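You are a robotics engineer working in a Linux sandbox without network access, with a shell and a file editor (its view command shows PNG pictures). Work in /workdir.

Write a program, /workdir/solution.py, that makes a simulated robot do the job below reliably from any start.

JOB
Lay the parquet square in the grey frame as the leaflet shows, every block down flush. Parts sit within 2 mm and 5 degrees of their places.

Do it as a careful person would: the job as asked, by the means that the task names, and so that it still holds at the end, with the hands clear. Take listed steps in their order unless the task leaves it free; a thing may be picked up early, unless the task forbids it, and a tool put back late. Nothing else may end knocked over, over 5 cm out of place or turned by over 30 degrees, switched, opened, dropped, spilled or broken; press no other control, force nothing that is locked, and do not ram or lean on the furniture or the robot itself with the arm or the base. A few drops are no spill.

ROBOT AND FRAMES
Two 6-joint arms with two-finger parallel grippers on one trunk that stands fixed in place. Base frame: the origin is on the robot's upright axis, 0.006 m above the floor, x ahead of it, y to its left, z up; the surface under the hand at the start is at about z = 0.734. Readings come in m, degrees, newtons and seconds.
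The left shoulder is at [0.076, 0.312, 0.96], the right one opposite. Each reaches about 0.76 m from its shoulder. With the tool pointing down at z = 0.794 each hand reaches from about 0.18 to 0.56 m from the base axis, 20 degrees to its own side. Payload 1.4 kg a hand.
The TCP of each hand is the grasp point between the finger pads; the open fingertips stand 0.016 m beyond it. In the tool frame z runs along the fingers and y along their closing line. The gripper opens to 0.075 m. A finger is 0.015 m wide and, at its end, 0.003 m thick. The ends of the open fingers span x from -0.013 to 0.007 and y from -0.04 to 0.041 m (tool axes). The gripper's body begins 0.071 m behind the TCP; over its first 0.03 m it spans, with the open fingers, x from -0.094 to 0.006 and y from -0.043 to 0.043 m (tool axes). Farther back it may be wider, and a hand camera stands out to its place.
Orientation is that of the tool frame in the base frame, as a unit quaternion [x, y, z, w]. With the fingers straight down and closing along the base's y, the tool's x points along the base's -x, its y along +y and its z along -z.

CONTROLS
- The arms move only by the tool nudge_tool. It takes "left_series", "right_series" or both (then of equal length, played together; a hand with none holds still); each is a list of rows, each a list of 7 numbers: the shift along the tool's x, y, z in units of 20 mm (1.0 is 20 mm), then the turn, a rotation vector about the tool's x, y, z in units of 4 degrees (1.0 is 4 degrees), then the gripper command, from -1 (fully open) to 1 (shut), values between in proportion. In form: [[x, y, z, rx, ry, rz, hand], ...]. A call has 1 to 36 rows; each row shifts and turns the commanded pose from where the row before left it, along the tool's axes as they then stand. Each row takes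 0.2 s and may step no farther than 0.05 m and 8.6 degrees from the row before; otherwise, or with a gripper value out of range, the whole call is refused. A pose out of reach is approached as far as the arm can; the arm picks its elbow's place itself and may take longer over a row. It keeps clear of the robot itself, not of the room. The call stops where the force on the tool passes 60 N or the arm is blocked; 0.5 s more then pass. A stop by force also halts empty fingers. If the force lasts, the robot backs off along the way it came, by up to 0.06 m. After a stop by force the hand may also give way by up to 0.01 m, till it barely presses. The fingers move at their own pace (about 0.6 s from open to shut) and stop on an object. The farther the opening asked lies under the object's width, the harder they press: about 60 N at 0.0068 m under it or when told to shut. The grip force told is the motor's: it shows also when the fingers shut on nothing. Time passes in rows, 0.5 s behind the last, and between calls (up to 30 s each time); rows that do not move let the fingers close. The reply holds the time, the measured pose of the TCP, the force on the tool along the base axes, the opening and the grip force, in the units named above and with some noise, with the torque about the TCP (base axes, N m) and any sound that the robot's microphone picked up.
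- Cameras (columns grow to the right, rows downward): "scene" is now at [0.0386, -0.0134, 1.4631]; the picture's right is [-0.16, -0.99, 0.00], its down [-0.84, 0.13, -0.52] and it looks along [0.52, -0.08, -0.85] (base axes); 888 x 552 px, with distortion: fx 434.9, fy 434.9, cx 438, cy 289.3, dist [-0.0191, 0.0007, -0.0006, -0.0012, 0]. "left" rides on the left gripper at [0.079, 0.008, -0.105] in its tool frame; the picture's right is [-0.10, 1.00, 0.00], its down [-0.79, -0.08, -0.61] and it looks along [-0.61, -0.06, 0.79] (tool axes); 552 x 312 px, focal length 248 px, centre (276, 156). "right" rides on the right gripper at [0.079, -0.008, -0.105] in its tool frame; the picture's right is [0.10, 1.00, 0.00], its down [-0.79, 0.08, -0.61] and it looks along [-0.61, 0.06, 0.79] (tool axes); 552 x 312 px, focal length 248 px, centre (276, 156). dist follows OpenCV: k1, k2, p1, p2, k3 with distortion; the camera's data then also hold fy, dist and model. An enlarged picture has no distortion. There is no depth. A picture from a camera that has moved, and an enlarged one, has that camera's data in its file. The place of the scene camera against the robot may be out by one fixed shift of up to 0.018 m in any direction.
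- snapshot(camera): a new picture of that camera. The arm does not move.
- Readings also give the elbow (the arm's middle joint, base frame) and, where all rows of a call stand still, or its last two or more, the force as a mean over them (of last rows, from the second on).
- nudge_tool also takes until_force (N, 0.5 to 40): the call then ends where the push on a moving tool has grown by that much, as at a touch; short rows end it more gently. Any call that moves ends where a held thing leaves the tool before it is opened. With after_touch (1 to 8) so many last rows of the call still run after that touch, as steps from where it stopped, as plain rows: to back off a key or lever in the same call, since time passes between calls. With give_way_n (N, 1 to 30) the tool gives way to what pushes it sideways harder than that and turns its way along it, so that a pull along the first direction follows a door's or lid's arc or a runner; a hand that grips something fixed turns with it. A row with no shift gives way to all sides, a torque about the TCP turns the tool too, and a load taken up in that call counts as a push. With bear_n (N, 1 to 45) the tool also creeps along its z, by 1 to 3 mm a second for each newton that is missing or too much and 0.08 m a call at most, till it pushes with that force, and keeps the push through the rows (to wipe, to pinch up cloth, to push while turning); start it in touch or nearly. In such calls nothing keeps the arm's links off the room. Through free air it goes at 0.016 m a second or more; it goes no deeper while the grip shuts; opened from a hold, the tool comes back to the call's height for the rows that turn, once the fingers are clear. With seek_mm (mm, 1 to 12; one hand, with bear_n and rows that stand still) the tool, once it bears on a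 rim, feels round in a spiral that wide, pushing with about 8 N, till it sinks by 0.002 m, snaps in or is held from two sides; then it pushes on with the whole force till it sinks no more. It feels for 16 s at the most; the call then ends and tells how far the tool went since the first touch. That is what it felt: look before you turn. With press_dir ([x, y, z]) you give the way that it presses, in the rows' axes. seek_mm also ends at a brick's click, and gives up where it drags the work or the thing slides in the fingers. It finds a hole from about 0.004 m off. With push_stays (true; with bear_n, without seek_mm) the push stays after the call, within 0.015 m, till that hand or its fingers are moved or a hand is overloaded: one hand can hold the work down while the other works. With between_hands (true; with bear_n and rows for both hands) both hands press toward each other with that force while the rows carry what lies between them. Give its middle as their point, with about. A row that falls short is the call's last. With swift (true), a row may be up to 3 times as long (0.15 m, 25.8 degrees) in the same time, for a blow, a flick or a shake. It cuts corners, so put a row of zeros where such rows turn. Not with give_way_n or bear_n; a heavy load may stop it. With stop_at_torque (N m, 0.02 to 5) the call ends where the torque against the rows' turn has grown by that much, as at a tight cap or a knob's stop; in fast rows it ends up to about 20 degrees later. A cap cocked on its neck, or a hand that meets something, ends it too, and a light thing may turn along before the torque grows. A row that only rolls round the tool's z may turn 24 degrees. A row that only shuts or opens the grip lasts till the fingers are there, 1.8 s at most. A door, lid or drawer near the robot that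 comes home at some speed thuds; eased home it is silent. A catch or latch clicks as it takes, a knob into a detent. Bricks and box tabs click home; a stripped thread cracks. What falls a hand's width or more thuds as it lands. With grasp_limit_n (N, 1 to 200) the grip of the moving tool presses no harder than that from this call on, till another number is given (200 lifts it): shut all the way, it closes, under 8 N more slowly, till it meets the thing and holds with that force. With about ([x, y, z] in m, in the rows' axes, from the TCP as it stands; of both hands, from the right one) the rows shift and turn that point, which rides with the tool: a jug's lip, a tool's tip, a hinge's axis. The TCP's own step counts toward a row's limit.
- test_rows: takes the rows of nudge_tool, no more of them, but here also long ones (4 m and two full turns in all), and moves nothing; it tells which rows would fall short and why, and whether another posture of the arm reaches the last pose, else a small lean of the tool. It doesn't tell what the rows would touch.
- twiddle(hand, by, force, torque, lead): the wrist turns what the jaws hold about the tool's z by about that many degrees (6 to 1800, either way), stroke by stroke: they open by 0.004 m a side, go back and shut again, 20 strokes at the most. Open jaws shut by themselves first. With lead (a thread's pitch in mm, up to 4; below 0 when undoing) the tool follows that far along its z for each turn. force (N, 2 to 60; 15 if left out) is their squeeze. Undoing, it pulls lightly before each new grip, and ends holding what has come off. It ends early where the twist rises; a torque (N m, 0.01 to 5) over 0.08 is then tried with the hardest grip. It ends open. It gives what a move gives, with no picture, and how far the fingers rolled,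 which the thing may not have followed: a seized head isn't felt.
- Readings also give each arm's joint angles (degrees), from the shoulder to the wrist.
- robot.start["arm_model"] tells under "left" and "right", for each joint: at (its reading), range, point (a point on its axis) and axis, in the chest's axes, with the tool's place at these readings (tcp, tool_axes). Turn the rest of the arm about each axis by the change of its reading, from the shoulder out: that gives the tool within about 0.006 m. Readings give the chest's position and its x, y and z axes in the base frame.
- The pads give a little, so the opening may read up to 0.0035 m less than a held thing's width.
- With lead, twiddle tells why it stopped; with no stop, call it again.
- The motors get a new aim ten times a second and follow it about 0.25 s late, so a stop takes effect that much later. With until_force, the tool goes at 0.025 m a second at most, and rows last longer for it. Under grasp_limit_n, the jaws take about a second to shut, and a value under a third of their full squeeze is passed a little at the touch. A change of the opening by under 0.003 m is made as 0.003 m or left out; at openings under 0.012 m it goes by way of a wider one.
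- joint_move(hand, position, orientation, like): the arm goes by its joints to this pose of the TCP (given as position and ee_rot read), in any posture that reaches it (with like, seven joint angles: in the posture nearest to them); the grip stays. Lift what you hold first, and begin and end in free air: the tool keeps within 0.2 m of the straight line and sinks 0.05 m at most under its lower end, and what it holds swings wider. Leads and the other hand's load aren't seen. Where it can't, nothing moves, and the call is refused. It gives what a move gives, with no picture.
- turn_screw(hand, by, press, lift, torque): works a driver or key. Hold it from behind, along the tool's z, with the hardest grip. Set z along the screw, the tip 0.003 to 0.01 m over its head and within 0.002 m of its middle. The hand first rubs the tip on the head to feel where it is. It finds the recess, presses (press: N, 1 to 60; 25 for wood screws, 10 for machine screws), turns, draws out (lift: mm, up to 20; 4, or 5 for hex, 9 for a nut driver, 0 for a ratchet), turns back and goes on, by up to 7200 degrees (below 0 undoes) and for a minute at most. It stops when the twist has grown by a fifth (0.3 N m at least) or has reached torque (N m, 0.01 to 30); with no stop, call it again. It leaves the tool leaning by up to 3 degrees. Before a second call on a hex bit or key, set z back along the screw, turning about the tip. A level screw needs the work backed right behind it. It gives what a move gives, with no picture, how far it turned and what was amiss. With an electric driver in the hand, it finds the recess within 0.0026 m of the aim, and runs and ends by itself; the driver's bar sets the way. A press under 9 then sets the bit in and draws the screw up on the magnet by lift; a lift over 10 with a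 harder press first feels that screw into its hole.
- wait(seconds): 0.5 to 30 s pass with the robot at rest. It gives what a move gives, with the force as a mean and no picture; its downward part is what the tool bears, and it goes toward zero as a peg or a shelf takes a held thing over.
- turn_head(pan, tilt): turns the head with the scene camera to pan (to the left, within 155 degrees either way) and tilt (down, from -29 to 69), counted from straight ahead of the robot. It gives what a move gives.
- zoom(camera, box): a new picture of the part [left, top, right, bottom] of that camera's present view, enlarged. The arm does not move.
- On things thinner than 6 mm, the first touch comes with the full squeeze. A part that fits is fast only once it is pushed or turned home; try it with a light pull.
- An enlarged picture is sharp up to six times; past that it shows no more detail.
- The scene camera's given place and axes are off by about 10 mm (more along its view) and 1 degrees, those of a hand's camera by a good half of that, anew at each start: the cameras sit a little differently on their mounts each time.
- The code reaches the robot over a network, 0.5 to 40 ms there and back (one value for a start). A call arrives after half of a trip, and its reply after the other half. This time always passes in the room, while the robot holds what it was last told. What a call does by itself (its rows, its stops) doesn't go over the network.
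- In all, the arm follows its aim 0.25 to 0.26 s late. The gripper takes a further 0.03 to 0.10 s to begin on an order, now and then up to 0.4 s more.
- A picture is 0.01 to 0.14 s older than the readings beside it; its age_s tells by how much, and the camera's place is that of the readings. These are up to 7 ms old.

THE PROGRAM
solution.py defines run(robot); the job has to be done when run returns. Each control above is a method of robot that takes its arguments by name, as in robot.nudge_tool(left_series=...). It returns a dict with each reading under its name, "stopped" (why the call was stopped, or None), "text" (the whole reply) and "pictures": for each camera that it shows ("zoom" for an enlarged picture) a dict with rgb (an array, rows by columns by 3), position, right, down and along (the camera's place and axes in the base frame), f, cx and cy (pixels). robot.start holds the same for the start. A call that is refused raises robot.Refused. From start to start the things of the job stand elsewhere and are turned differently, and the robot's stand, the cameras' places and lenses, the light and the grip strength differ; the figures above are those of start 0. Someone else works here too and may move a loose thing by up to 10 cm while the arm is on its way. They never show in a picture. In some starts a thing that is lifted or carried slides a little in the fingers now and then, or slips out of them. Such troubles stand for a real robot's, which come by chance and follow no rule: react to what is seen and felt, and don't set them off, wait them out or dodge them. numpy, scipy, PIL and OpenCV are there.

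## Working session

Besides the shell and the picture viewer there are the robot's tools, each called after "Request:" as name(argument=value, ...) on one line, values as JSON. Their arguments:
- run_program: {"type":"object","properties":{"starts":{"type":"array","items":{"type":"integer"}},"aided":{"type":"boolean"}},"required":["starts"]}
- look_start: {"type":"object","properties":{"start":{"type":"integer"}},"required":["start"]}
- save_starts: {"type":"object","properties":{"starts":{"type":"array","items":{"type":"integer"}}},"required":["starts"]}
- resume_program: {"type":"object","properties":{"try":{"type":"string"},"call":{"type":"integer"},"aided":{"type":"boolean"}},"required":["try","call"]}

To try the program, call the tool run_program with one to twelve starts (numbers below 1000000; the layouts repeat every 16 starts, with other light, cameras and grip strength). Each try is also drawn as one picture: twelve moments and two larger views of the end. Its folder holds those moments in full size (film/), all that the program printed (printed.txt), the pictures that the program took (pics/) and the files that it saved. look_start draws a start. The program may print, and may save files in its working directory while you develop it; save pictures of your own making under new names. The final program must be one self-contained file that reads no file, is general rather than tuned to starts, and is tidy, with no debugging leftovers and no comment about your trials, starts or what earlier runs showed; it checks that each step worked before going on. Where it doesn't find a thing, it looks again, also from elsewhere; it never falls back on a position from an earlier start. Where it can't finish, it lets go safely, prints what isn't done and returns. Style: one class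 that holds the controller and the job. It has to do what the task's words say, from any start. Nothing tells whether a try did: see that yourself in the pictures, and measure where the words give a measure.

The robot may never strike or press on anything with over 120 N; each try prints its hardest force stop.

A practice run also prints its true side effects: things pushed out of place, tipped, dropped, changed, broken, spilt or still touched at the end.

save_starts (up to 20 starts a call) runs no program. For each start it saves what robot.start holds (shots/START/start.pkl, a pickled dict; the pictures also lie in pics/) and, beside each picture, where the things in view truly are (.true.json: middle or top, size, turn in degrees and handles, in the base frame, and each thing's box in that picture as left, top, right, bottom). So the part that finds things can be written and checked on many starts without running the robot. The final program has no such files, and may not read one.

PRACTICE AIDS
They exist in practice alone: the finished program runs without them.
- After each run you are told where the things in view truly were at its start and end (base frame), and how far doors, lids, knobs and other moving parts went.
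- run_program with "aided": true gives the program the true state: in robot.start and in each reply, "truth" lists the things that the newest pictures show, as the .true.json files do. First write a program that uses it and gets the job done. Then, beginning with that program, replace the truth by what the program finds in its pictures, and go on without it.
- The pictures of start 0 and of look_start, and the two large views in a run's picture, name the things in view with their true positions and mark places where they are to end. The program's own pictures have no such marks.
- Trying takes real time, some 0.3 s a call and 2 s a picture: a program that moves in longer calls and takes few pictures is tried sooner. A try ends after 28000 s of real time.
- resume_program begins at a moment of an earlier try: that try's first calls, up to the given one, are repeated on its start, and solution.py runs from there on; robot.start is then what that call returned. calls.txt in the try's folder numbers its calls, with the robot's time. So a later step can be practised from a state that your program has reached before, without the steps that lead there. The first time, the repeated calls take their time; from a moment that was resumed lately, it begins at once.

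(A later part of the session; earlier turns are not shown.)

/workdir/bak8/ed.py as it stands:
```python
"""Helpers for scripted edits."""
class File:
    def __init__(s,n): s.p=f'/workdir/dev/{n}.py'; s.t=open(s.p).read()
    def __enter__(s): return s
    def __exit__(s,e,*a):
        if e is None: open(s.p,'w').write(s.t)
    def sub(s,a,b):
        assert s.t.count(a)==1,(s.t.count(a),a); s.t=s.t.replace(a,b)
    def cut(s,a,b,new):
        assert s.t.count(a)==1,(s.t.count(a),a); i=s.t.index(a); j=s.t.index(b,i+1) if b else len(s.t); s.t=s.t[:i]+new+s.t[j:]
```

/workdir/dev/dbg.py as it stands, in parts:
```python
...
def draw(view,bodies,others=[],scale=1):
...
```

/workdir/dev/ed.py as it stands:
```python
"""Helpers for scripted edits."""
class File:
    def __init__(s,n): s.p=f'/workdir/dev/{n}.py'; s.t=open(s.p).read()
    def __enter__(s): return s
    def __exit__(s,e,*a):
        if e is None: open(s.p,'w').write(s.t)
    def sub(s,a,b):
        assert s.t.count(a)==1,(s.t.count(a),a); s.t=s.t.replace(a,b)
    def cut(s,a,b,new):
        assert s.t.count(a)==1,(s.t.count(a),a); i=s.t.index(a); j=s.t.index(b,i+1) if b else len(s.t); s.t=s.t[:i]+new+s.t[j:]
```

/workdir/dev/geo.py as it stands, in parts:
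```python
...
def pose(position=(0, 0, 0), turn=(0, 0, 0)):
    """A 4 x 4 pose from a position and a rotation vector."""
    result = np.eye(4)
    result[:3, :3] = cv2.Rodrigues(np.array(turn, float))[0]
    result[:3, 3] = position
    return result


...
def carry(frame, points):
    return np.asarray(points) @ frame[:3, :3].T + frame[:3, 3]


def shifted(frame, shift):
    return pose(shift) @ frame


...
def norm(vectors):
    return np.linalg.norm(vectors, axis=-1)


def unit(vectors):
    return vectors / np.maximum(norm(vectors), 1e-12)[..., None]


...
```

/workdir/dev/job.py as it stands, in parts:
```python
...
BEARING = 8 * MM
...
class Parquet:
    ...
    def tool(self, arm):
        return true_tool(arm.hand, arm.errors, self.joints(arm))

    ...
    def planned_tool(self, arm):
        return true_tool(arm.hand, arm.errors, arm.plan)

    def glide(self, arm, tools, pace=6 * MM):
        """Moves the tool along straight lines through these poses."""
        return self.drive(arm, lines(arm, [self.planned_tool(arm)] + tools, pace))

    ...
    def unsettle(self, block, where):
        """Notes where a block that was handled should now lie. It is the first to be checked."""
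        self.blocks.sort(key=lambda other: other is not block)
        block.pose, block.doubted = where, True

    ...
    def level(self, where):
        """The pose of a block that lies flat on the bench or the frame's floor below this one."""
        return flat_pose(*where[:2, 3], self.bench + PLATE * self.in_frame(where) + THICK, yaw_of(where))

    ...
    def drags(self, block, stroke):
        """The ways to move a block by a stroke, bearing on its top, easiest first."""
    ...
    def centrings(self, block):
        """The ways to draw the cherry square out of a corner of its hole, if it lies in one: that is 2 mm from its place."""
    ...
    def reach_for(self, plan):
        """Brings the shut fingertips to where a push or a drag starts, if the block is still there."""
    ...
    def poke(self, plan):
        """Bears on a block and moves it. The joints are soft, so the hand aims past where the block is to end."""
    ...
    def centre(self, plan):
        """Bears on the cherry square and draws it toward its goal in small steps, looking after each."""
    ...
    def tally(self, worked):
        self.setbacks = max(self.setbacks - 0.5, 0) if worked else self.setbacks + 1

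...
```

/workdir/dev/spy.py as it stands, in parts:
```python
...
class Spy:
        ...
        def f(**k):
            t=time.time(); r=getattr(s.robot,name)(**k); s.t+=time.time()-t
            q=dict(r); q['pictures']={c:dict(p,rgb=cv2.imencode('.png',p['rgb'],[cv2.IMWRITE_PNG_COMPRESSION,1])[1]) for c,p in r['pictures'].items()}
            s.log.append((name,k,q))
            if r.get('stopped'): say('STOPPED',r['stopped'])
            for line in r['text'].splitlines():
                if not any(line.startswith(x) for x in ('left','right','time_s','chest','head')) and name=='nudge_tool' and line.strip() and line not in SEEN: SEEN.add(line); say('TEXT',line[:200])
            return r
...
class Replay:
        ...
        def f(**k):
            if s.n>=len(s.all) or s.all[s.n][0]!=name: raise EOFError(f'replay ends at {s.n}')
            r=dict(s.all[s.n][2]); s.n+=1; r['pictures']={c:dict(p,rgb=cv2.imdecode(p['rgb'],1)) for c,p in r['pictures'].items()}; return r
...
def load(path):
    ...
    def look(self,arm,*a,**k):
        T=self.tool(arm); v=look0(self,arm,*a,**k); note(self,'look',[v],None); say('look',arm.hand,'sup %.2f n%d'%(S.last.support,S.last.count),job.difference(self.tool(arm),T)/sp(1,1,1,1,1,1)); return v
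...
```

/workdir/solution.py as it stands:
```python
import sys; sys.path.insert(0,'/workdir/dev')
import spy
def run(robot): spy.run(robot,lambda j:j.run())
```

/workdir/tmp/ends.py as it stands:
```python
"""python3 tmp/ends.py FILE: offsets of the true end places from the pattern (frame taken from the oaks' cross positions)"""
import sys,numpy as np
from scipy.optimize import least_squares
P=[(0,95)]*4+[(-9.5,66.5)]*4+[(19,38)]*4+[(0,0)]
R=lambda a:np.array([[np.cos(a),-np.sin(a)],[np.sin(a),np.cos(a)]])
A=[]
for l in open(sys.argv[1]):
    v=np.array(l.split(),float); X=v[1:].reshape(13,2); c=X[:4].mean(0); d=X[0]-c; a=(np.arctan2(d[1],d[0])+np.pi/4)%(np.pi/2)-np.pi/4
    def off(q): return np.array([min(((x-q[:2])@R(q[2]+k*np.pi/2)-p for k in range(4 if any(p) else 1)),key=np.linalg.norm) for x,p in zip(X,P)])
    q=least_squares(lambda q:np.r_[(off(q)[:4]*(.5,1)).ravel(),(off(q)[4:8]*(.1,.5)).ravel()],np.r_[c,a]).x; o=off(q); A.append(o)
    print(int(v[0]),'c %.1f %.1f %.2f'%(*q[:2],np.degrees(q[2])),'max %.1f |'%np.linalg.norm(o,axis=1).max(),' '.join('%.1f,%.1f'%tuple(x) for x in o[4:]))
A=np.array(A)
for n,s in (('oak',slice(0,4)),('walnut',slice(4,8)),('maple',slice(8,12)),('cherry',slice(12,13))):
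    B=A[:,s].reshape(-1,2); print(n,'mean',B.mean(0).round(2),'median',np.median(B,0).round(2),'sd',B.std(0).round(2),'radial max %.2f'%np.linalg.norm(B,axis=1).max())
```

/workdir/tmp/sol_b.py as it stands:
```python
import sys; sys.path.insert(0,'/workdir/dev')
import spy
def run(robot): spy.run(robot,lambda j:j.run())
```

```bash
cd /workdir; python3 dev/brief.py runs/035_start51 | head -24 | cut -c1-420; python3 dev/brief.py runs/035_start45 | sed -n 1,24p | cut -c1-420; awk '$1>=505 && $1<=514' runs/035_start51/trace.txt | grep -v "refresh .* True" | cut -c1-220
```

```text
== runs/035_start51 => 
43 sweep  
43 pick r oak@-47,-182 c0 [1,0,0,0] 
47 lay r c0 (-3. -1.1 25.1) (1.4 0.5 24.7) (0.5 0.7 11.2) (-2.2 -1.5 24.7) (2. -0.1 12.) (0.5 -0.9 23.5) (-1.1 0.5 13.5) (-0.4 -0.4 24.1) (-0.8 -0.3 10.7) (1. -1.7 23.7) (-3.6 -2. 9.1)
82 ->  
82 put_away  | => 
94 pick r oak@4,-268 c0 [-2,180,0,0] 
99 lay r c1 (-0.4 0.5 24.1) (0.1 -0.3 23.6) (0.5 -0.2 3.7) | => 
113 pick r oak@-180,48 c0 [-2,0,12,0] 
118 lay r c1 (0.7 0.2 27.3) (1.2 0.1 26.2) (0.1 -0.5 8.8) (-0.8 -0.9 23.) (-0.1 -0.8 8.8) (-1.5 -0.2 23.8) (1. -0.5 7.4) (2.8 -2.1 24.3) (0.5 -0.1 8.1) (-1.5 -0.7 22.6) NO:oak0.53/0.58/0.62
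153 ->  
153 put_away  | => 
164 pick r oak@26,-331 c0 [-13,180,23,0] 
169 lay r c2 (1.9 1.8 26.8) (-0.4 0.4 22.6) (-1. -0.1 7.6) (-0.6 1.6 24.2) (-0.1 -0.3 1.5) | => 
190 pick r oak@-75,-396 c0 [-5,180,-12,0] 
195 lay r c2 (1.4 1.2 23.) (0.3 1.6 23.6) (0.4 -0.4 4.5) | => 
210 poke r oak@-94,0 c2 [-0. 0. 0.]  => 
218 pick r oak@-0,208 c0 [-5,0,23,0] 
223 lay r c1 (-4.2 -0.2 22.6) (0.9 0.7 25.3) (0.8 0.7 7.7) (-5. 0.8 24.3) (15.3 7.6 22.2) (2.2 -1. 23.2) (-1.2 -1. 4.6) (4. -1.2 22.) (0.7 -0.7 1.2) | => 
257 poke r oak@1,94 c2 [0. 0. 0.]  => 
265 pick l walnut@157,421 c0 [-24,0,33,0] 
270 lay l c8 short0.108 (22.7 -29. 20.3) (19.2 -23.8 24.8) (18.9 -24.5 11.2) | => 
285 poke r walnut@-37,10 c2 [ 0.1 -0.01 0. ]  => 
293 poke r walnut@68,8 c3 [0. 0. 0.]  => 
== runs/035_start45 => 
45 sweep  
45 pick r oak@7,-417 c0 [43,180,33,0] 
49 lay r c5 (7.2 -0.9 22.6) (0.6 -1.2 21.8) (-0.9 -1.1 7.2) (-0.8 0.3 24.9) (0.3 -0.6 1.4) | => 
71 pick r oak@1,-263 c0 [-2,180,0,0] 
76 lay r c0 (1.5 1.1 21.7) (-0.3 1.2 24.6) (-0.1 -0.5 18.1) (-1.7 -0.9 24.3) (1.6 -0.5 8.5) (0.5 1. 23.4) (0.2 0. 2.9) | => 
103 relay  | => 
120 pick l oak@-181,-10 c0 [1,0,0,0] 
125 lay l c5 (-1.2 0.8 27.) (-0.4 -1.1 23.2) (0.6 1. 7.6) (0.1 0.5 23.8) (0.3 -0.3 2.7) | => 
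146 poke l oak@0,93 c2 [-0. 0. 0.]  => 
154 pick l oak@-12,-196 c2 [44,0,-23,0] 
160 lay l c4 (4.5 3.2 17.3) (-0.2 -1.5 24.) (-5.8 -4.6 16.7) (0.6 1.9 22.) (-6.2 -4.4 16.6) (0. 2.9 22.6) (-10.2 -6.3 15.2) (-0.1 0.8 25.3) (-12. -6.7 14.8) (1.3 0.4 23.8) (-11.7 -6.1 14.4)
197 ->  
197 put_away  | => 
207 poke l oak@-0,-93 c2 [ 0. -0. 0.]  => 
215 pick l oak@-59,275 c1 [-5,180,-12,0] 
220 lay l c0 (-0.7 -0.5 24.7) (-0.2 -0.9 23.9) (1. 0.3 1.1) | => 
235 pick l walnut@130,192 c0 [-22,0,23,0] 
240 lay l c2 (-1.4 0.3 25.3) (-0.4 2.5 25.4) (-0.9 -1.5 10.6) | => 
255 poke l walnut@62,10 c2 [0.01 0. 0. ]  => 
263 pick l walnut@95,312 c0 [5,180,23,0] L0.52 NO:walnut0.09/0.09
266 ->   => trace walnut<95.2 312.5 7.1 y175.5 t0.0> add_block walnut <168.7 375.6 7.3 y176.6 t0.0> 0
275 pick l walnut@44,497 c0 [5,180,23,0] 
280 lay l c1 (-3.1 0.6 22.6) (-1.8 0.8 25.9) (-0.2 0.8 8.6) | => 
 506   drive 36 miss [-4.9  0.1 -1.1 -0.1  0.7  0.2] F [-0. -0. -0.] gap 49.7 
 507 relay cherry<143.0 209.4 7.2 y32.5 t0.0>
 507   pick {arm=left block=cherry<143.0 209.4 7.2 y32.5 t0.0> pose=<143.0 209.4 7.2 y122.5 t0.0> grasp=g[7,180,33,6] cost=3.338 gap=0.0517}
 507     travel left <137.7 214.9 37.4 y118.6 t33.5>
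 509       drive 51 miss [-2.6 -0.6 -2.  -0.4  0.4 -0. ] F [ 0. -1.  0.] gap 74.5 
 510     look left sup 1.00 n56 [-0.66 -0.9   0.07  0.01  0.02 -0.12]
 511     drive 13 miss [ 1.4 -0.4  4.4  0.1 -0.4  0.1] F [-4.  1.  0.] gap 51.7 
 511   -> pick False
 511 relay cherry<143.2 209.4 7.2 y122.7 t0.0>
 511   pick {arm=left block=cherry<143.2 209.4 7.2 y122.7 t0.0> pose=<143.2 209.4 7.2 y122.7 t0.0> grasp=g[7,180,33,6] cost=3.914 gap=0.0517}
 511     travel left <137.9 214.8 37.3 y118.8 t33.5>
 512       drive 17 miss [ 2.7 -1.4  6.7 -0.4 -0.7 -0.1] F [ 1. -0.  1.] gap 74.5 
 513     look left sup 1.00 n61 [ 0.42 -0.04  0.75 -0.06 -0.09  0.02]
 514     drive 13 miss [-1.   1.6 -3.1  0.4  0.4 -0.1] F [ 1. -0.  1.] gap 51.7 
```

```bash
cd /workdir; awk '$1>=43 && $1<=82' runs/035_start51/trace.txt | grep -v look | cut -c1-200;  awk '$1>=118 && $1<=153' runs/035_start51/trace.txt | grep -v look | cut -c1-200; tail -3 runs/035_start51/trace.txt
```

```text
  43 sweep
  43 pick {arm=right block=oak<-46.8 -182.5 7.2 y-3.5 t0.0> pose=<-46.8 -182.5 7.2 y-3.5 t0.0> grasp=g[1,0,0,0] cost=0.007143 gap=0.0517}
  43   travel right <-45.3 -182.6 36.2 y176.5 t0.0>
  44     drive 27 miss [ 1.7  1.2  0.6 -0.1 -0.1 -0. ] F [ 1. -1.  0.] gap 74.9 
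  45   refresh oak True 1.00 n14 moved [ 0.3  0.2 -0.  -0.   0.   0. ] slot[ 46.5  87.4 -11.8   0.    0.  176.5]
  46   drive 13 miss [-0.6 -1.6  0.5  0.  -0.2 -0. ] F [-0.  1. -1.] gap 51.8 
  47   drive 2 miss [-0.5 -1.5  0.2  0.  -0.2 -0. ] F [ 0. -0.  1.] gap 36.7 
  47 lay {arm=right grasp=g[1,0,0,0] slot=<0.0 95.0 19.0 y-0.0 t0.0> short=0 cost=0.1107}
  47   travel right <1.3 95.0 53.2 y180.0 t0.2>
  48     drive 29 miss [-1.9 -1.  -1.5 -0.2 -0.  -0.1] F [-1. -1. -1.] gap 36.7 
  50   refresh oak True 1.00 n49 moved [-2.3  0.6 -0.1 -0.7 -0.4 -0.1] slot[-3.  -1.1 25.1 -1.1 -0.6 -0.2]
  51   drive 12 miss [ 2.5  0.7  0.5  0.2 -0.2  0.3] F [ 1. -0.  1.] gap 36.7 
  53   refresh oak True 1.00 n47 moved [-1.2 -0.3  0.1 -0.1  0.   0. ] slot[ 1.4  0.5 24.7  0.1 -0.2  0.3]
  54   drive 16 miss [0.  0.4 9.  0.1 0.  0.1] F [-1. -1.  6.] gap 36.7 
  56   refresh oak True 0.98 n45 moved [ 0.5  0.1  1.  -0.3 -0.7 -0.2] slot[ 0.5  0.7 11.2 -0.2 -0.6 -0.1]
  57   drive 12 miss [-0.9 -1.6  0.3 -0.3 -0.   0.1] F [-1. -2.  1.] gap 36.7 
  59   refresh oak True 0.96 n46 moved [-1.4  0.4  0.4 -0.9  1.5  0.2] slot[-2.2 -1.5 24.7 -1.3  1.4  0.3]
  60   drive 16 miss [ 1.1  0.1  9.4 -0.   0.1 -0.1] F [-1. -1.  3.] gap 36.7 
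  62   refresh oak True 1.00 n46 moved [ 0.6 -0.4  1.7  1.  -1.9 -0.2] slot[ 2.  -0.1 12.   1.1 -1.9 -0.3]
  63   drive 12 miss [ 1.2 -0.1 -0.3  0.2  0.1  0. ] F [ 3.  0. -0.] gap 36.7 
  65   refresh oak True 1.00 n47 moved [-0.5  0.3  0.3 -0.7  0.3  0. ] slot[ 0.5 -0.9 23.5 -0.7  0.5  0.1]
  66   drive 32 miss [-1.   1.2 11.5 -0.1 -0.6 -0.1] F [ 0. -2.  5.] gap 36.7 
  68   refresh oak True 1.00 n46 moved [ 0.3  0.1  0.6 -0.  -0.8  0.1] slot[-1.1  0.5 13.5 -0.1 -1.3  0.1]
  69   drive 12 miss [-0.4  0.5 -0.4 -0.1 -0.3 -0.3] F [ 0.  1. -0.] gap 36.7 
  71   refresh oak True 1.00 n47 moved [-0.2  0.   0.1  0.3  0.2 -0. ] slot[-0.4 -0.4 24.1  0.2 -0.2 -0.4]
  73   drive 39 miss [ 0.5 -1.4 10.9  0.1 -0.2  0. ] F [-3.  1.  3.] gap 36.7 
  75   refresh oak True 1.00 n47 moved [-0.5 -0.2 -0.7  0.6 -2.2 -0.1] slot[-0.8 -0.3 10.7  0.8 -2.5  0.3]
  76   drive 12 miss [ 1.3 -0.7 -0.8  0.2  0.3 -0.1] F [1. 0. 0.] gap 36.7 
  78   refresh oak True 1.00 n48 moved [-0.3  0.4  0.1 -0.3 -0.2  0.1] slot[ 1.  -1.7 23.7 -0.1  0.2 -0.1]
  80   drive 46 miss [-3.5  0.4 11.3  0.3  0.8 -0.6] F [2. 1. 2.] gap 36.7 
  82   refresh oak True 1.00 n48 moved [ 0.  -0.3 -0.1  0.  -2.1  0. ] slot[-3.6 -2.   9.1  0.2 -1.3 -0.6]
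  82 -> lay False
  82 put_away right
  82   put {arm=right block=oak<-3.6 93.0 28.1 y-0.6 t1.3> pose=<-180.6 46.0 7.2 y94.7 t0.0> grasp={} cost=2.075 gap=0.0517}
  82     travel right <-180.2 52.7 34.2 y-85.0 t6.3>
 118   drive 2 miss [-0.3  0.2 -0.3  0.2 -0.1  0. ] F [-0. -0.  4.] gap 36.7 
 118 lay {arm=right grasp=g[-2,0,12,0] slot=<0.0 95.0 19.0 y-0.0 t0.0> short=0 cost=0.6142}
 118   travel right <-1.7 95.0 53.8 y-180.0 t12.2>
 119     drive 34 miss [-0.9  0.9  0.3  0.3 -0.3  0.1] F [-1. -1.  0.] gap 36.7 
 121   refresh oak True 0.76/0.78/0.61 n31 moved [ 0.   0.3  1.1 -0.5  0.9  0.2] slot[ 0.7  0.2 27.3 -0.2  0.5  0.4]
 122   drive 12 miss [ 0.5 -0.1  2.2  0.2 -0.2 -0. ] F [2. 1. 0.] gap 36.7 
 124   refresh oak True 0.76/0.76/0.74 n34 moved [ 0.6  0.1 -0.  -0.4 -0.6 -0.1] slot[ 1.2  0.1 26.2 -0.2 -0.8 -0.1]
 125   drive 16 miss [-0.6 -0.8  6.2 -0.1  0.  -0.2] F [2. 0. 2.] gap 36.7 
 127   refresh oak True 0.78/0.78/0.76 n35 moved [ 0.5  0.2 -0.3 -0.5  0.6  0.1] slot[ 0.1 -0.5  8.8 -0.6  0.6 -0.1]
 128   drive 12 miss [-0.3 -0.6 -0.4 -0.1  0.  -0.2] F [1. 0. 0.] gap 36.7 
 130   refresh oak True 0.78/0.78/0.61 n31 moved [-0.6  0.1 -0.5 -0.1  0.1 -0. ] slot[-0.8 -0.9 23.  -0.2  0.1 -0.3]
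 131   drive 17 miss [ 0.4 -1.   9.2 -0.4  0.4  0.1] F [1. 0. 3.] gap 36.7 
 133   refresh oak True 0.76/0.73/0.74 n34 moved [-0.6  0.3 -0.4 -1.  -0.1  0. ] slot[-0.1 -0.8  8.8 -1.4  0.2  0.1]
 134   drive 12 miss [-0.5  0.8 -0.3 -0.3  0.1  0. ] F [ 0. -1.  0.] gap 36.7 
 136   refresh oak True 0.74/0.74/0.64 n30 moved [-0.8 -0.   0.2 -0.2 -0.7 -0.2] slot[-1.5 -0.2 23.8 -0.6 -0.5 -0.2]
 137   drive 33 miss [ 1.2 -0.   8.1  0.9  0.1  0.3] F [ 2. -1.  1.] gap 36.7 
 139   refresh oak True 0.70/0.70/0.60 n32 moved [ 0.  -0.1  0.6 -1.2 -0.3 -0.2] slot[ 1.  -0.5  7.4 -0.3  0.   0.1]
 140   drive 12 miss [ 1.3 -1.8  1.3  0.3 -0.  -0. ] F [ 0. -1.  1.] gap 36.7 
 142   refresh oak True 0.69/0.68/0.65 n36 moved [ 1.   0.7 -1.  -1.2  0.   0.2] slot[ 2.8 -2.1 24.3 -1.   0.   0.1]
 144   drive 40 miss [0.4 1.4 8.9 0.4 0.  0.4] F [-1.  0.  1.] gap 36.7 
 146   refresh oak True 0.63/0.60/0.54 n26 moved [ 0.2 -0.4  1.6 -2.5 -0.2 -0.4] slot[ 0.5 -0.1  8.1 -2.  -0.1 -0.1]
 147   drive 12 miss [-0.7  0.3 -0.4  0.1 -0.1  0.3] F [-0. -1. -0.] gap 36.7 
 149   refresh oak True 0.66/0.64/0.70 n37 moved [-0.6  0.5 -1.  -0.4  0.4  0.1] slot[-1.5 -0.7 22.6 -0.4  0.3  0.4]
 151   drive 46 miss [ 0.2  1.5  8.8  1.   0.6 -0.2] F [ 0. -0.  4.] gap 36.7 
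 153   refresh oak False 0.53/0.58/0.62 n31 moved [0. 0. 0. 0. 0. 0.] slot[ 0.1  0.1  6.1  1.   0.7 -0.2]
 153 -> lay False
 153 put_away right
 153   put {arm=right block=oak<0.1 95.1 25.1 y-0.2 t1.2> pose=<7.8 207.2 7.2 y4.7 t0.0> grasp={} cost=1.543 gap=0.0517}
 153     travel right <6.6 204.5 38.6 y-176.8 t14.7>
 557 final c(0.3 -1.2) m(1.2 0.9) m(-0.0 1.1) m(-0.2 0.5) m(0.3 0.9) o(0.6 0.6) o(-0.5 0.3) o(0.5 1.0) o(-0.2 0.8) w(-1.0 1.2) w(0.5 -0.6) w(1.3 -0.0) w(0.3 1.9)
 557 left offsets [0.39 0.28 0.72 0.49 0.89 2.97] backlash [ 0.   -0.01  0.   -0.    0.    0.02] base [ 3.45  1.8   9.65  0.27 -0.8  -0.01]
 557 right offsets [ 0.44  0.66 -0.16 -2.69 -0.13 -1.76] backlash [-0.14 -0.02  0.01 -0.01 -0.02 -0.02] base [-10.55   1.3   11.85  -0.04  -0.71  -0.23]
```

```bash
cd /workdir; for r in 028 035; do python3 tmp/ends.py tmp/ends$r.txt | grep "|" | while read s rest; do t=$(echo $rest | awk '{print $NF}'); f=runs/${r}_start$s/trace.txt; echo "$s truth $t | scene $(grep 'refresh cherry True' $f | tail -1 | sed 's/.*slot//' | tr -d '[]' | awk '{print $1,$2}') | final $(grep ' final ' $f | awk '{print $3,$4}') | red $(grep ' cherry \[' $f | tail -1 | sed 's/.*cherry//')"; done; done
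```

```text
21 truth -1.0,-1.1 | scene 0.1 -0.4 | final c(0.2 -0.5) | red 
23 truth -0.9,-1.2 | scene -0.3 -0.6 | final c(-0.4 -0.6) | red 
29 truth 1.3,-1.5 | scene 1.1 -0.9 | final c(1.1 -0.9) | red 
30 truth 1.7,0.3 | scene 1.5 0.7 | final c(1.7 0.7) | red 
32 truth 0.2,1.8 | scene 0.9 0.5 | final c(1.0 0.5) | red 
33 truth 0.1,-1.1 | scene 0.3 -0.8 | final c(0.4 -1.0) | red 
34 truth -0.4,-1.5 | scene -0.2 -1. | final c(-0.3 -1.1) | red 
35 truth 0.0,-0.0 | scene 0.3 0.1 | final c(0.6 0.1) | red 
36 truth 1.3,-0.5 | scene 0.9 -0.4 | final c(0.9 -0.4) | red 
37 truth -1.1,0.8 | scene 0.2 1.5 | final c(0.2 1.6) | red 
38 truth 0.1,-2.0 | scene -0.1 -1.1 | final c(0.1 -1.2) | red 
39 truth 0.6,1.4 | scene 1.1 0.6 | final c(1.2 0.7) | red 
19 truth -0.7,-2.1 | scene  | final  | red 
40 truth -0.6,-0.3 | scene 0.2 -0.3 | final c(0.3 -0.3) | red  [-0.1 -0.5]
41 truth 0.3,-1.0 | scene 0.6 -1.1 | final c(0.6 -1.0) | red  [ 0.6 -2.2]
42 truth -0.8,-0.7 | scene 0.2 -0.7 | final c(0.1 -0.6) | red  [-0.4 -1. ]
43 truth -0.7,1.3 | scene 0.3 0.6 | final c(0.2 0.7) | red  [0.1 1. ]
44 truth -0.8,1.4 | scene 0.1 0.7 | final c(0.1 0.6) | red  [-0.3  0.9]
45 truth 1.4,-1.5 | scene 1.3 -0.9 | final c(1.2 -0.8) | red  [ 1.5 -1.6]
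46 truth -0.5,0.8 | scene 0.3 0.7 | final c(0.4 0.7) | red  [-0.   0.9]
47 truth 0.4,0.6 | scene 0.3 0.7 | final c(0.4 0.7) | red  [0.2 0.7]
48 truth 1.4,-0.1 | scene 1.7 -0.2 | final c(1.6 -0.2) | red  [ 1.4 -0.1]
49 truth 0.9,1.0 | scene 1.2 0.3 | final c(1.2 0.4) | red  [1.5 0.4]
50 truth 0.5,-1.8 | scene 0.9 -0.9 | final c(1.0 -0.9) | red  [ 1.2 -1.3]
51 truth -1.0,-1.0 | scene 0.2 -1.2 | final c(0.3 -1.2) | red  [-0.5 -1.2]grep: runs/028_start19/trace.txt: No such file or directory
grep: runs/028_start19/trace.txt: No such file or directory
grep: runs/028_start19/trace.txt: No such file or directory
```

```bash
cd /workdir/dev && python3 - <<'E'
from ed import File
with File('job') as f:
    f.cut('''    def centre(self, plan):''','''    # The job.''','''    def draw(self, plan):
        """Bears on a block's top and draws it in small steps, till the fingertips are seen to have gone half of a short stroke."""
        arm = plan.arm
        step = -UP * (plan.lead + (4.5 + 1.5 * plan.block.mends) * MM)
        if not self.reach_for(plan):
            return False
        tips = []
        for _ in range(35):
            if not self.glide(arm, [shifted(self.planned_tool(arm), step)]):
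                return False
            self.look(arm)
            tips.append(carry(self.tool(arm), FINGERTIP))
            if (tips[-1] - tips[0]) @ unit(plan.stroke) > 0.5 * norm(plan.stroke):
                break
            step = unit(plan.stroke) * 0.7 * MM
        return self.glide(arm, [shifted(self.planned_tool(arm), UP * 0.03)], 0.03)

''')
    f.sub('''        plans, move = [], self.poke
''','''        plans = []
''')
    f.sub('''or inward.max() > 2 * MM and self.drags(block, stroke)''','''or norm(miss[:, :2]).max() > 1.6 * MM and self.drags(block, stroke)''')
    f.sub('''plans, move = self.centrings(block), self.centre''','''plans = self.centrings(block)''')
    f.sub('''            self.tally(move(plans[0]))
''','''            self.tally(self.poke(plans[0]))
''')
    f.cut('''    def poke(self, plan):''','''    # The job.''','''    def poke(self, plan):
        """Bears on a block and moves it. The joints are soft, so the hand aims past where the block is to end."""
        if not self.reach_for(plan):
            return False
        if norm(plan.stroke) < 4 * MM and unit(plan.stroke) @ plan.way < 0.5:
            return self.inch(plan)
        self.unsettle(plan.block, self.level(shifted(plan.block.pose, plan.stroke)))
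        bearing = plan.way * (plan.lead + BEARING)
        end = bearing + plan.stroke + BEARING * np.cross(plan.way, np.cross(unit(plan.stroke), plan.way))
        return self.glide(plan.arm, [shifted(plan.start, shift) for shift in (bearing, end, end, plan.stroke)], 5 * MM)

    def inch(self, plan):
        """Makes a short drag in small steps. The block goes in jerks, so it ends once the fingertips are seen to be half way."""
        arm, tips = plan.arm, []
        step = plan.way * (plan.lead + (4.5 + 1.5 * plan.block.mends) * MM)
        for _ in range(35):
            if not (self.glide(arm, [shifted(self.planned_tool(arm), step)]) and self.look(arm).placed):
                return False
            tips.append(carry(self.tool(arm), FINGERTIP))
            if (tips[-1] - tips[0]) @ unit(plan.stroke) > 0.5 * norm(plan.stroke):
                break
            step = unit(plan.stroke) * 0.7 * MM
        return self.glide(arm, [shifted(self.planned_tool(arm), UP * 0.03)], 0.03)

''')
    f.sub("if np.abs(miss @ block.goal[:3, :2]).min() > 0.8 * MM:","if np.abs(miss @ block.goal[:3, :2]).sum() > 1.9 * MM:")
with File('arm') as f:
    f.sub("@ pose((-1.5 * MM, 0, -16 * MM)))","@ pose(-FINGERTIP))")
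    f.sub("GRIP_DEPTH = 9 * MM\n","FINGERTIP = np.array([1.5, 0, 16]) * MM\nGRIP_DEPTH = 9 * MM\n")
with File('spy') as f:
    f.sub("poke centre relay","poke inch relay")
E
cd /workdir; cat > tmp/sol_c8.py <<'E'
import sys,pickle,os; sys.path.insert(0,'/workdir/dev')
import spy,job
def body(j):
    vars(j).update(pickle.load(open('/workdir/tmp/state%s.pkl'%os.getcwd().split('start')[-1],'rb')))
    j.frame.shape=job.FRAME
    for b in j.blocks: b.shape=job.SHAPES[b.kind]
    j.prepare=lambda:True; j.run()
def run(robot): spy.run(robot,body)
E
cp tmp/sol_c8.py solution.py; grep -n "poke\|centre" dev/brief.py
```

```text
25:                elif x and w in('lay','poke'): v=x.group(1).split(); sl.append('('+' '.join(v[:3])+')')
```

Request:
resume_program(try="035_start45", call=491)

```text
start 45: the program ran to its end; ended at 1340 s after 58 calls; force stops 0; side effects: none; picture: runs/036_start45/film.png
truly, at the start (base frame, m): oak border middle [0.446, -0.179, 0.742], turned 3.0 degrees; oak border middle [0.456, -0.246, 0.742], turned -2.0 degrees; oak border middle [0.446, -0.318, 0.742], turned -10.0 degrees; oak border middle [0.457, -0.4, 0.742], turned -4.0 degrees; walnut strip middle [0.444, 0.246, 0.742], turned 43.0 degrees; walnut strip middle [0.601, 0.203, 0.742], turned -69.0 degrees; walnut strip middle [0.571, 0.325, 0.742], turned 173.0 degrees; walnut strip middle [0.527, 0.512, 0.742], turned -61.0 degrees; maple block middle [0.287, 0.189, 0.742], turned 62.0 degrees; maple block middle [0.421, 0.573, 0.742], turned 81.0 degrees; maple block middle [0.338, 0.348, 0.742], turned 56.0 degrees; maple block middle [0.354, 0.514, 0.742], turned -82.0 degrees; cherry square middle [0.609, 0.456, 0.742], turned 18.0 degrees
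truly, at the end (base frame, m): oak border middle [0.369, 0.02, 0.754], turned -92.0 degrees; oak border middle [0.462, -0.079, 0.754], turned -2.0 degrees; oak border middle [0.469, 0.112, 0.754], turned 178.0 degrees; oak border middle [0.56, 0.013, 0.754], turned 88.0 degrees; walnut strip middle [0.459, 0.084, 0.754], turned -2.0 degrees; walnut strip middle [0.532, 0.023, 0.754], turned -92.0 degrees; walnut strip middle [0.397, 0.009, 0.754], turned 88.0 degrees; walnut strip middle [0.473, -0.051, 0.754], turned -2.0 degrees; maple block middle [0.503, -0.005, 0.754], turned 88.0 degrees; maple block middle [0.446, -0.022, 0.754], turned -2.0 degrees; maple block middle [0.427, 0.038, 0.754], turned -92.0 degrees; maple block middle [0.486, 0.055, 0.754], turned 178.0 degrees; cherry square middle [0.465, 0.017, 0.754], turned -2.0 degrees
The parquet square is laid.
```

Request:
resume_program(try="035_start50", call=399)

```text
start 50: the program ran to its end; ended at 1117 s after 64 calls; force stops 0; side effects: none; picture: runs/037_start50/film.png
truly, at the start (base frame, m): oak border middle [0.457, -0.027, 0.755], turned 16.0 degrees; oak border middle [0.479, -0.108, 0.755], turned 19.0 degrees; oak border middle [0.587, -0.168, 0.755], turned 15.0 degrees; oak border middle [0.586, -0.251, 0.755], turned 20.0 degrees; walnut strip middle [0.583, 0.464, 0.755], turned -38.0 degrees; walnut strip middle [0.448, 0.722, 0.755], turned 93.0 degrees; walnut strip middle [0.461, 0.591, 0.755], turned 21.0 degrees; walnut strip middle [0.292, 0.574, 0.755], turned -102.0 degrees; maple block middle [0.245, 0.319, 0.755], turned -106.0 degrees; maple block middle [0.379, 0.343, 0.755], turned 14.0 degrees; maple block middle [0.349, 0.464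, 0.755], turned -5.0 degrees; maple block middle [0.213, 0.457, 0.755], turned -114.0 degrees; cherry square middle [0.279, 0.141, 0.755], turned 165.0 degrees
truly, at the end (base frame, m): oak border middle [0.366, 0.132, 0.767], turned -75.0 degrees; oak border middle [0.481, 0.063, 0.767], turned 15.0 degrees; oak border middle [0.55, 0.18, 0.767], turned 105.0 degrees; oak border middle [0.434, 0.248, 0.767], turned -165.0 degrees; walnut strip middle [0.485, 0.093, 0.767], turned 15.0 degrees; walnut strip middle [0.521, 0.182, 0.767], turned -75.0 degrees; walnut strip middle [0.433, 0.218, 0.767], turned 15.0 degrees; walnut strip middle [0.396, 0.129, 0.767], turned 105.0 degrees; maple block middle [0.416, 0.164, 0.767], turned 105.0 degrees; maple block middle [0.449, 0.113, 0.767], turned 15.0 degrees; maple block middle [0.467, 0.198, 0.767], turned 15.0 degrees; maple block middle [0.501, 0.146, 0.767], turned -75.0 degrees; cherry square middle [0.459, 0.155, 0.767], turned -75.0 degrees; blue tray middle [0.243, 0.843, 0.758], turned -79.0 degrees
The parquet square is laid.
```

```bash
cd /workdir; for r in runs/036_start45 runs/037_start50; do grep -E "cherry \[|poke|inch|drive [12] |final|->" $r/trace.txt | cut -c1-200 | awk '/drive 1 /{n++; if(n%3) next} {print}'; done
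```

```text
   1 cherry [ 1.5 -1.5]
   1 poke {arm=right block=cherry<1.0 -0.8 19.0 y0.1 t0.0> start=<0.2 -4.3 41.4 y-102.6 t18.0> way=[-0. -0. -1.] lead=0.005 stroke=[-0.  0. -0.] cost=0.6815}
   5   inch {arm=right block=cherry<1.0 -0.8 19.0 y0.1 t0.0> start=<0.2 -4.3 41.4 y-102.6 t18.0> way=[-0. -0. -1.] lead=0.005 stroke=[-0.  0. -0.] cost=0.6815}
   6     drive 2 miss [-0.1  0.4  6.8  0.1 -0.2 -0. ] F [-0. -0.  4.] gap 0.0 
  12     drive 1 miss [ 1.3 -0.9  7.6  0.1 -0.5 -0.2] F [2. 1. 2.] gap 0.0 
  18     drive 1 miss [ 2.6 -2.   7.2 -0.  -0.5 -0.2] F [3. 2. 4.] gap 0.0 
  24     drive 1 miss [ 3.7 -3.3  7.  -0.2 -0.6 -0.3] F [ 1. -1.  5.] gap 0.0 
  30     drive 1 miss [ 4.9 -4.6  6.9 -0.5 -0.9 -0.2] F [ 1. -1.  3.] gap 0.0 
  36     drive 1 miss [ 6.3 -5.6  7.2 -0.6 -0.9 -0.3] F [1. 0. 4.] gap 0.0 
  42     drive 2 miss [ 2.3 -6.3 -3.5 -1.5 -0.2 -0.1] F [ 1.  1. -2.] gap 0.0 
  46 cherry [1.2 0.2]
  57 final c(0.8 0.5) m(0.9 0.6) m(-1.3 1.0) m(1.3 1.3) m(1.1 2.0) o(0.0 0.3) o(-0.5 0.7) o(0.5 0.5) o(0.0 0.9) w(-0.2 -0.2) w(1.1 0.1) w(-1.3 0.2) w(0.1 1.0)
   1 cherry [ 1.3 -1.5]
   1 poke {arm=left block=cherry<0.9 -1.1 19.0 y0.3 t0.0> start=<0.9 -2.6 40.0 y90.0 t0.0> way=[-0. -0. -1.] lead=0.005 stroke=[-0.  0. -0.] cost=0.6362}
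   5   inch {arm=left block=cherry<0.9 -1.1 19.0 y0.3 t0.0> start=<0.9 -2.6 40.0 y90.0 t0.0> way=[-0. -0. -1.] lead=0.005 stroke=[-0.  0. -0.] cost=0.6362}
   6     drive 2 miss [-0.1  0.5  6.2 -0.3  0.   0.1] F [ 0. -0.  4.] gap 0.0 
  12     drive 1 miss [ 1.7 -0.7  6.4 -0.4 -0.4  0.1] F [ 2. -0.  3.] gap 0.0 
  18     drive 1 miss [ 3.1 -1.8  6.4 -0.6 -0.8  0. ] F [ 2. -1.  4.] gap 0.0 
  24     drive 1 miss [ 4.7 -2.8  6.6 -0.8 -1.5  0. ] F [ 2. -1.  4.] gap 0.0 
  30     drive 1 miss [ 6.1 -3.7  6.5 -1.  -1.7  0. ] F [ 2. -1.  4.] gap 0.0 
  36     drive 1 miss [ 7.6 -4.8  6.5 -1.2 -2.1  0. ] F [ 3. -2.  2.] gap 0.0 
  42     drive 1 miss [ 8.7 -5.7  6.5 -1.3 -2.3  0. ] F [ 2. -2.  2.] gap 0.0 
  48     drive 2 miss [-3.2 -0.5 -4.4 -0.1  0.4 -0.2] F [-0.  1. -1.] gap 0.0 
  52 cherry [ 0.6 -0.9]
  63 final c(0.8 -0.8) m(-0.0 0.2) m(1.2 1.4) m(0.1 1.0) m(0.9 1.3) o(0.5 -0.3) o(0.8 0.5) o(0.2 0.5) o(-0.5 1.0) w(-0.7 0.1) w(-0.3 -1.1) w(1.3 0.7) w(-0.5 -0.3)
```

```bash
cd /workdir; cp tmp/sol_b.py solution.py
```

```text
(no output)
```

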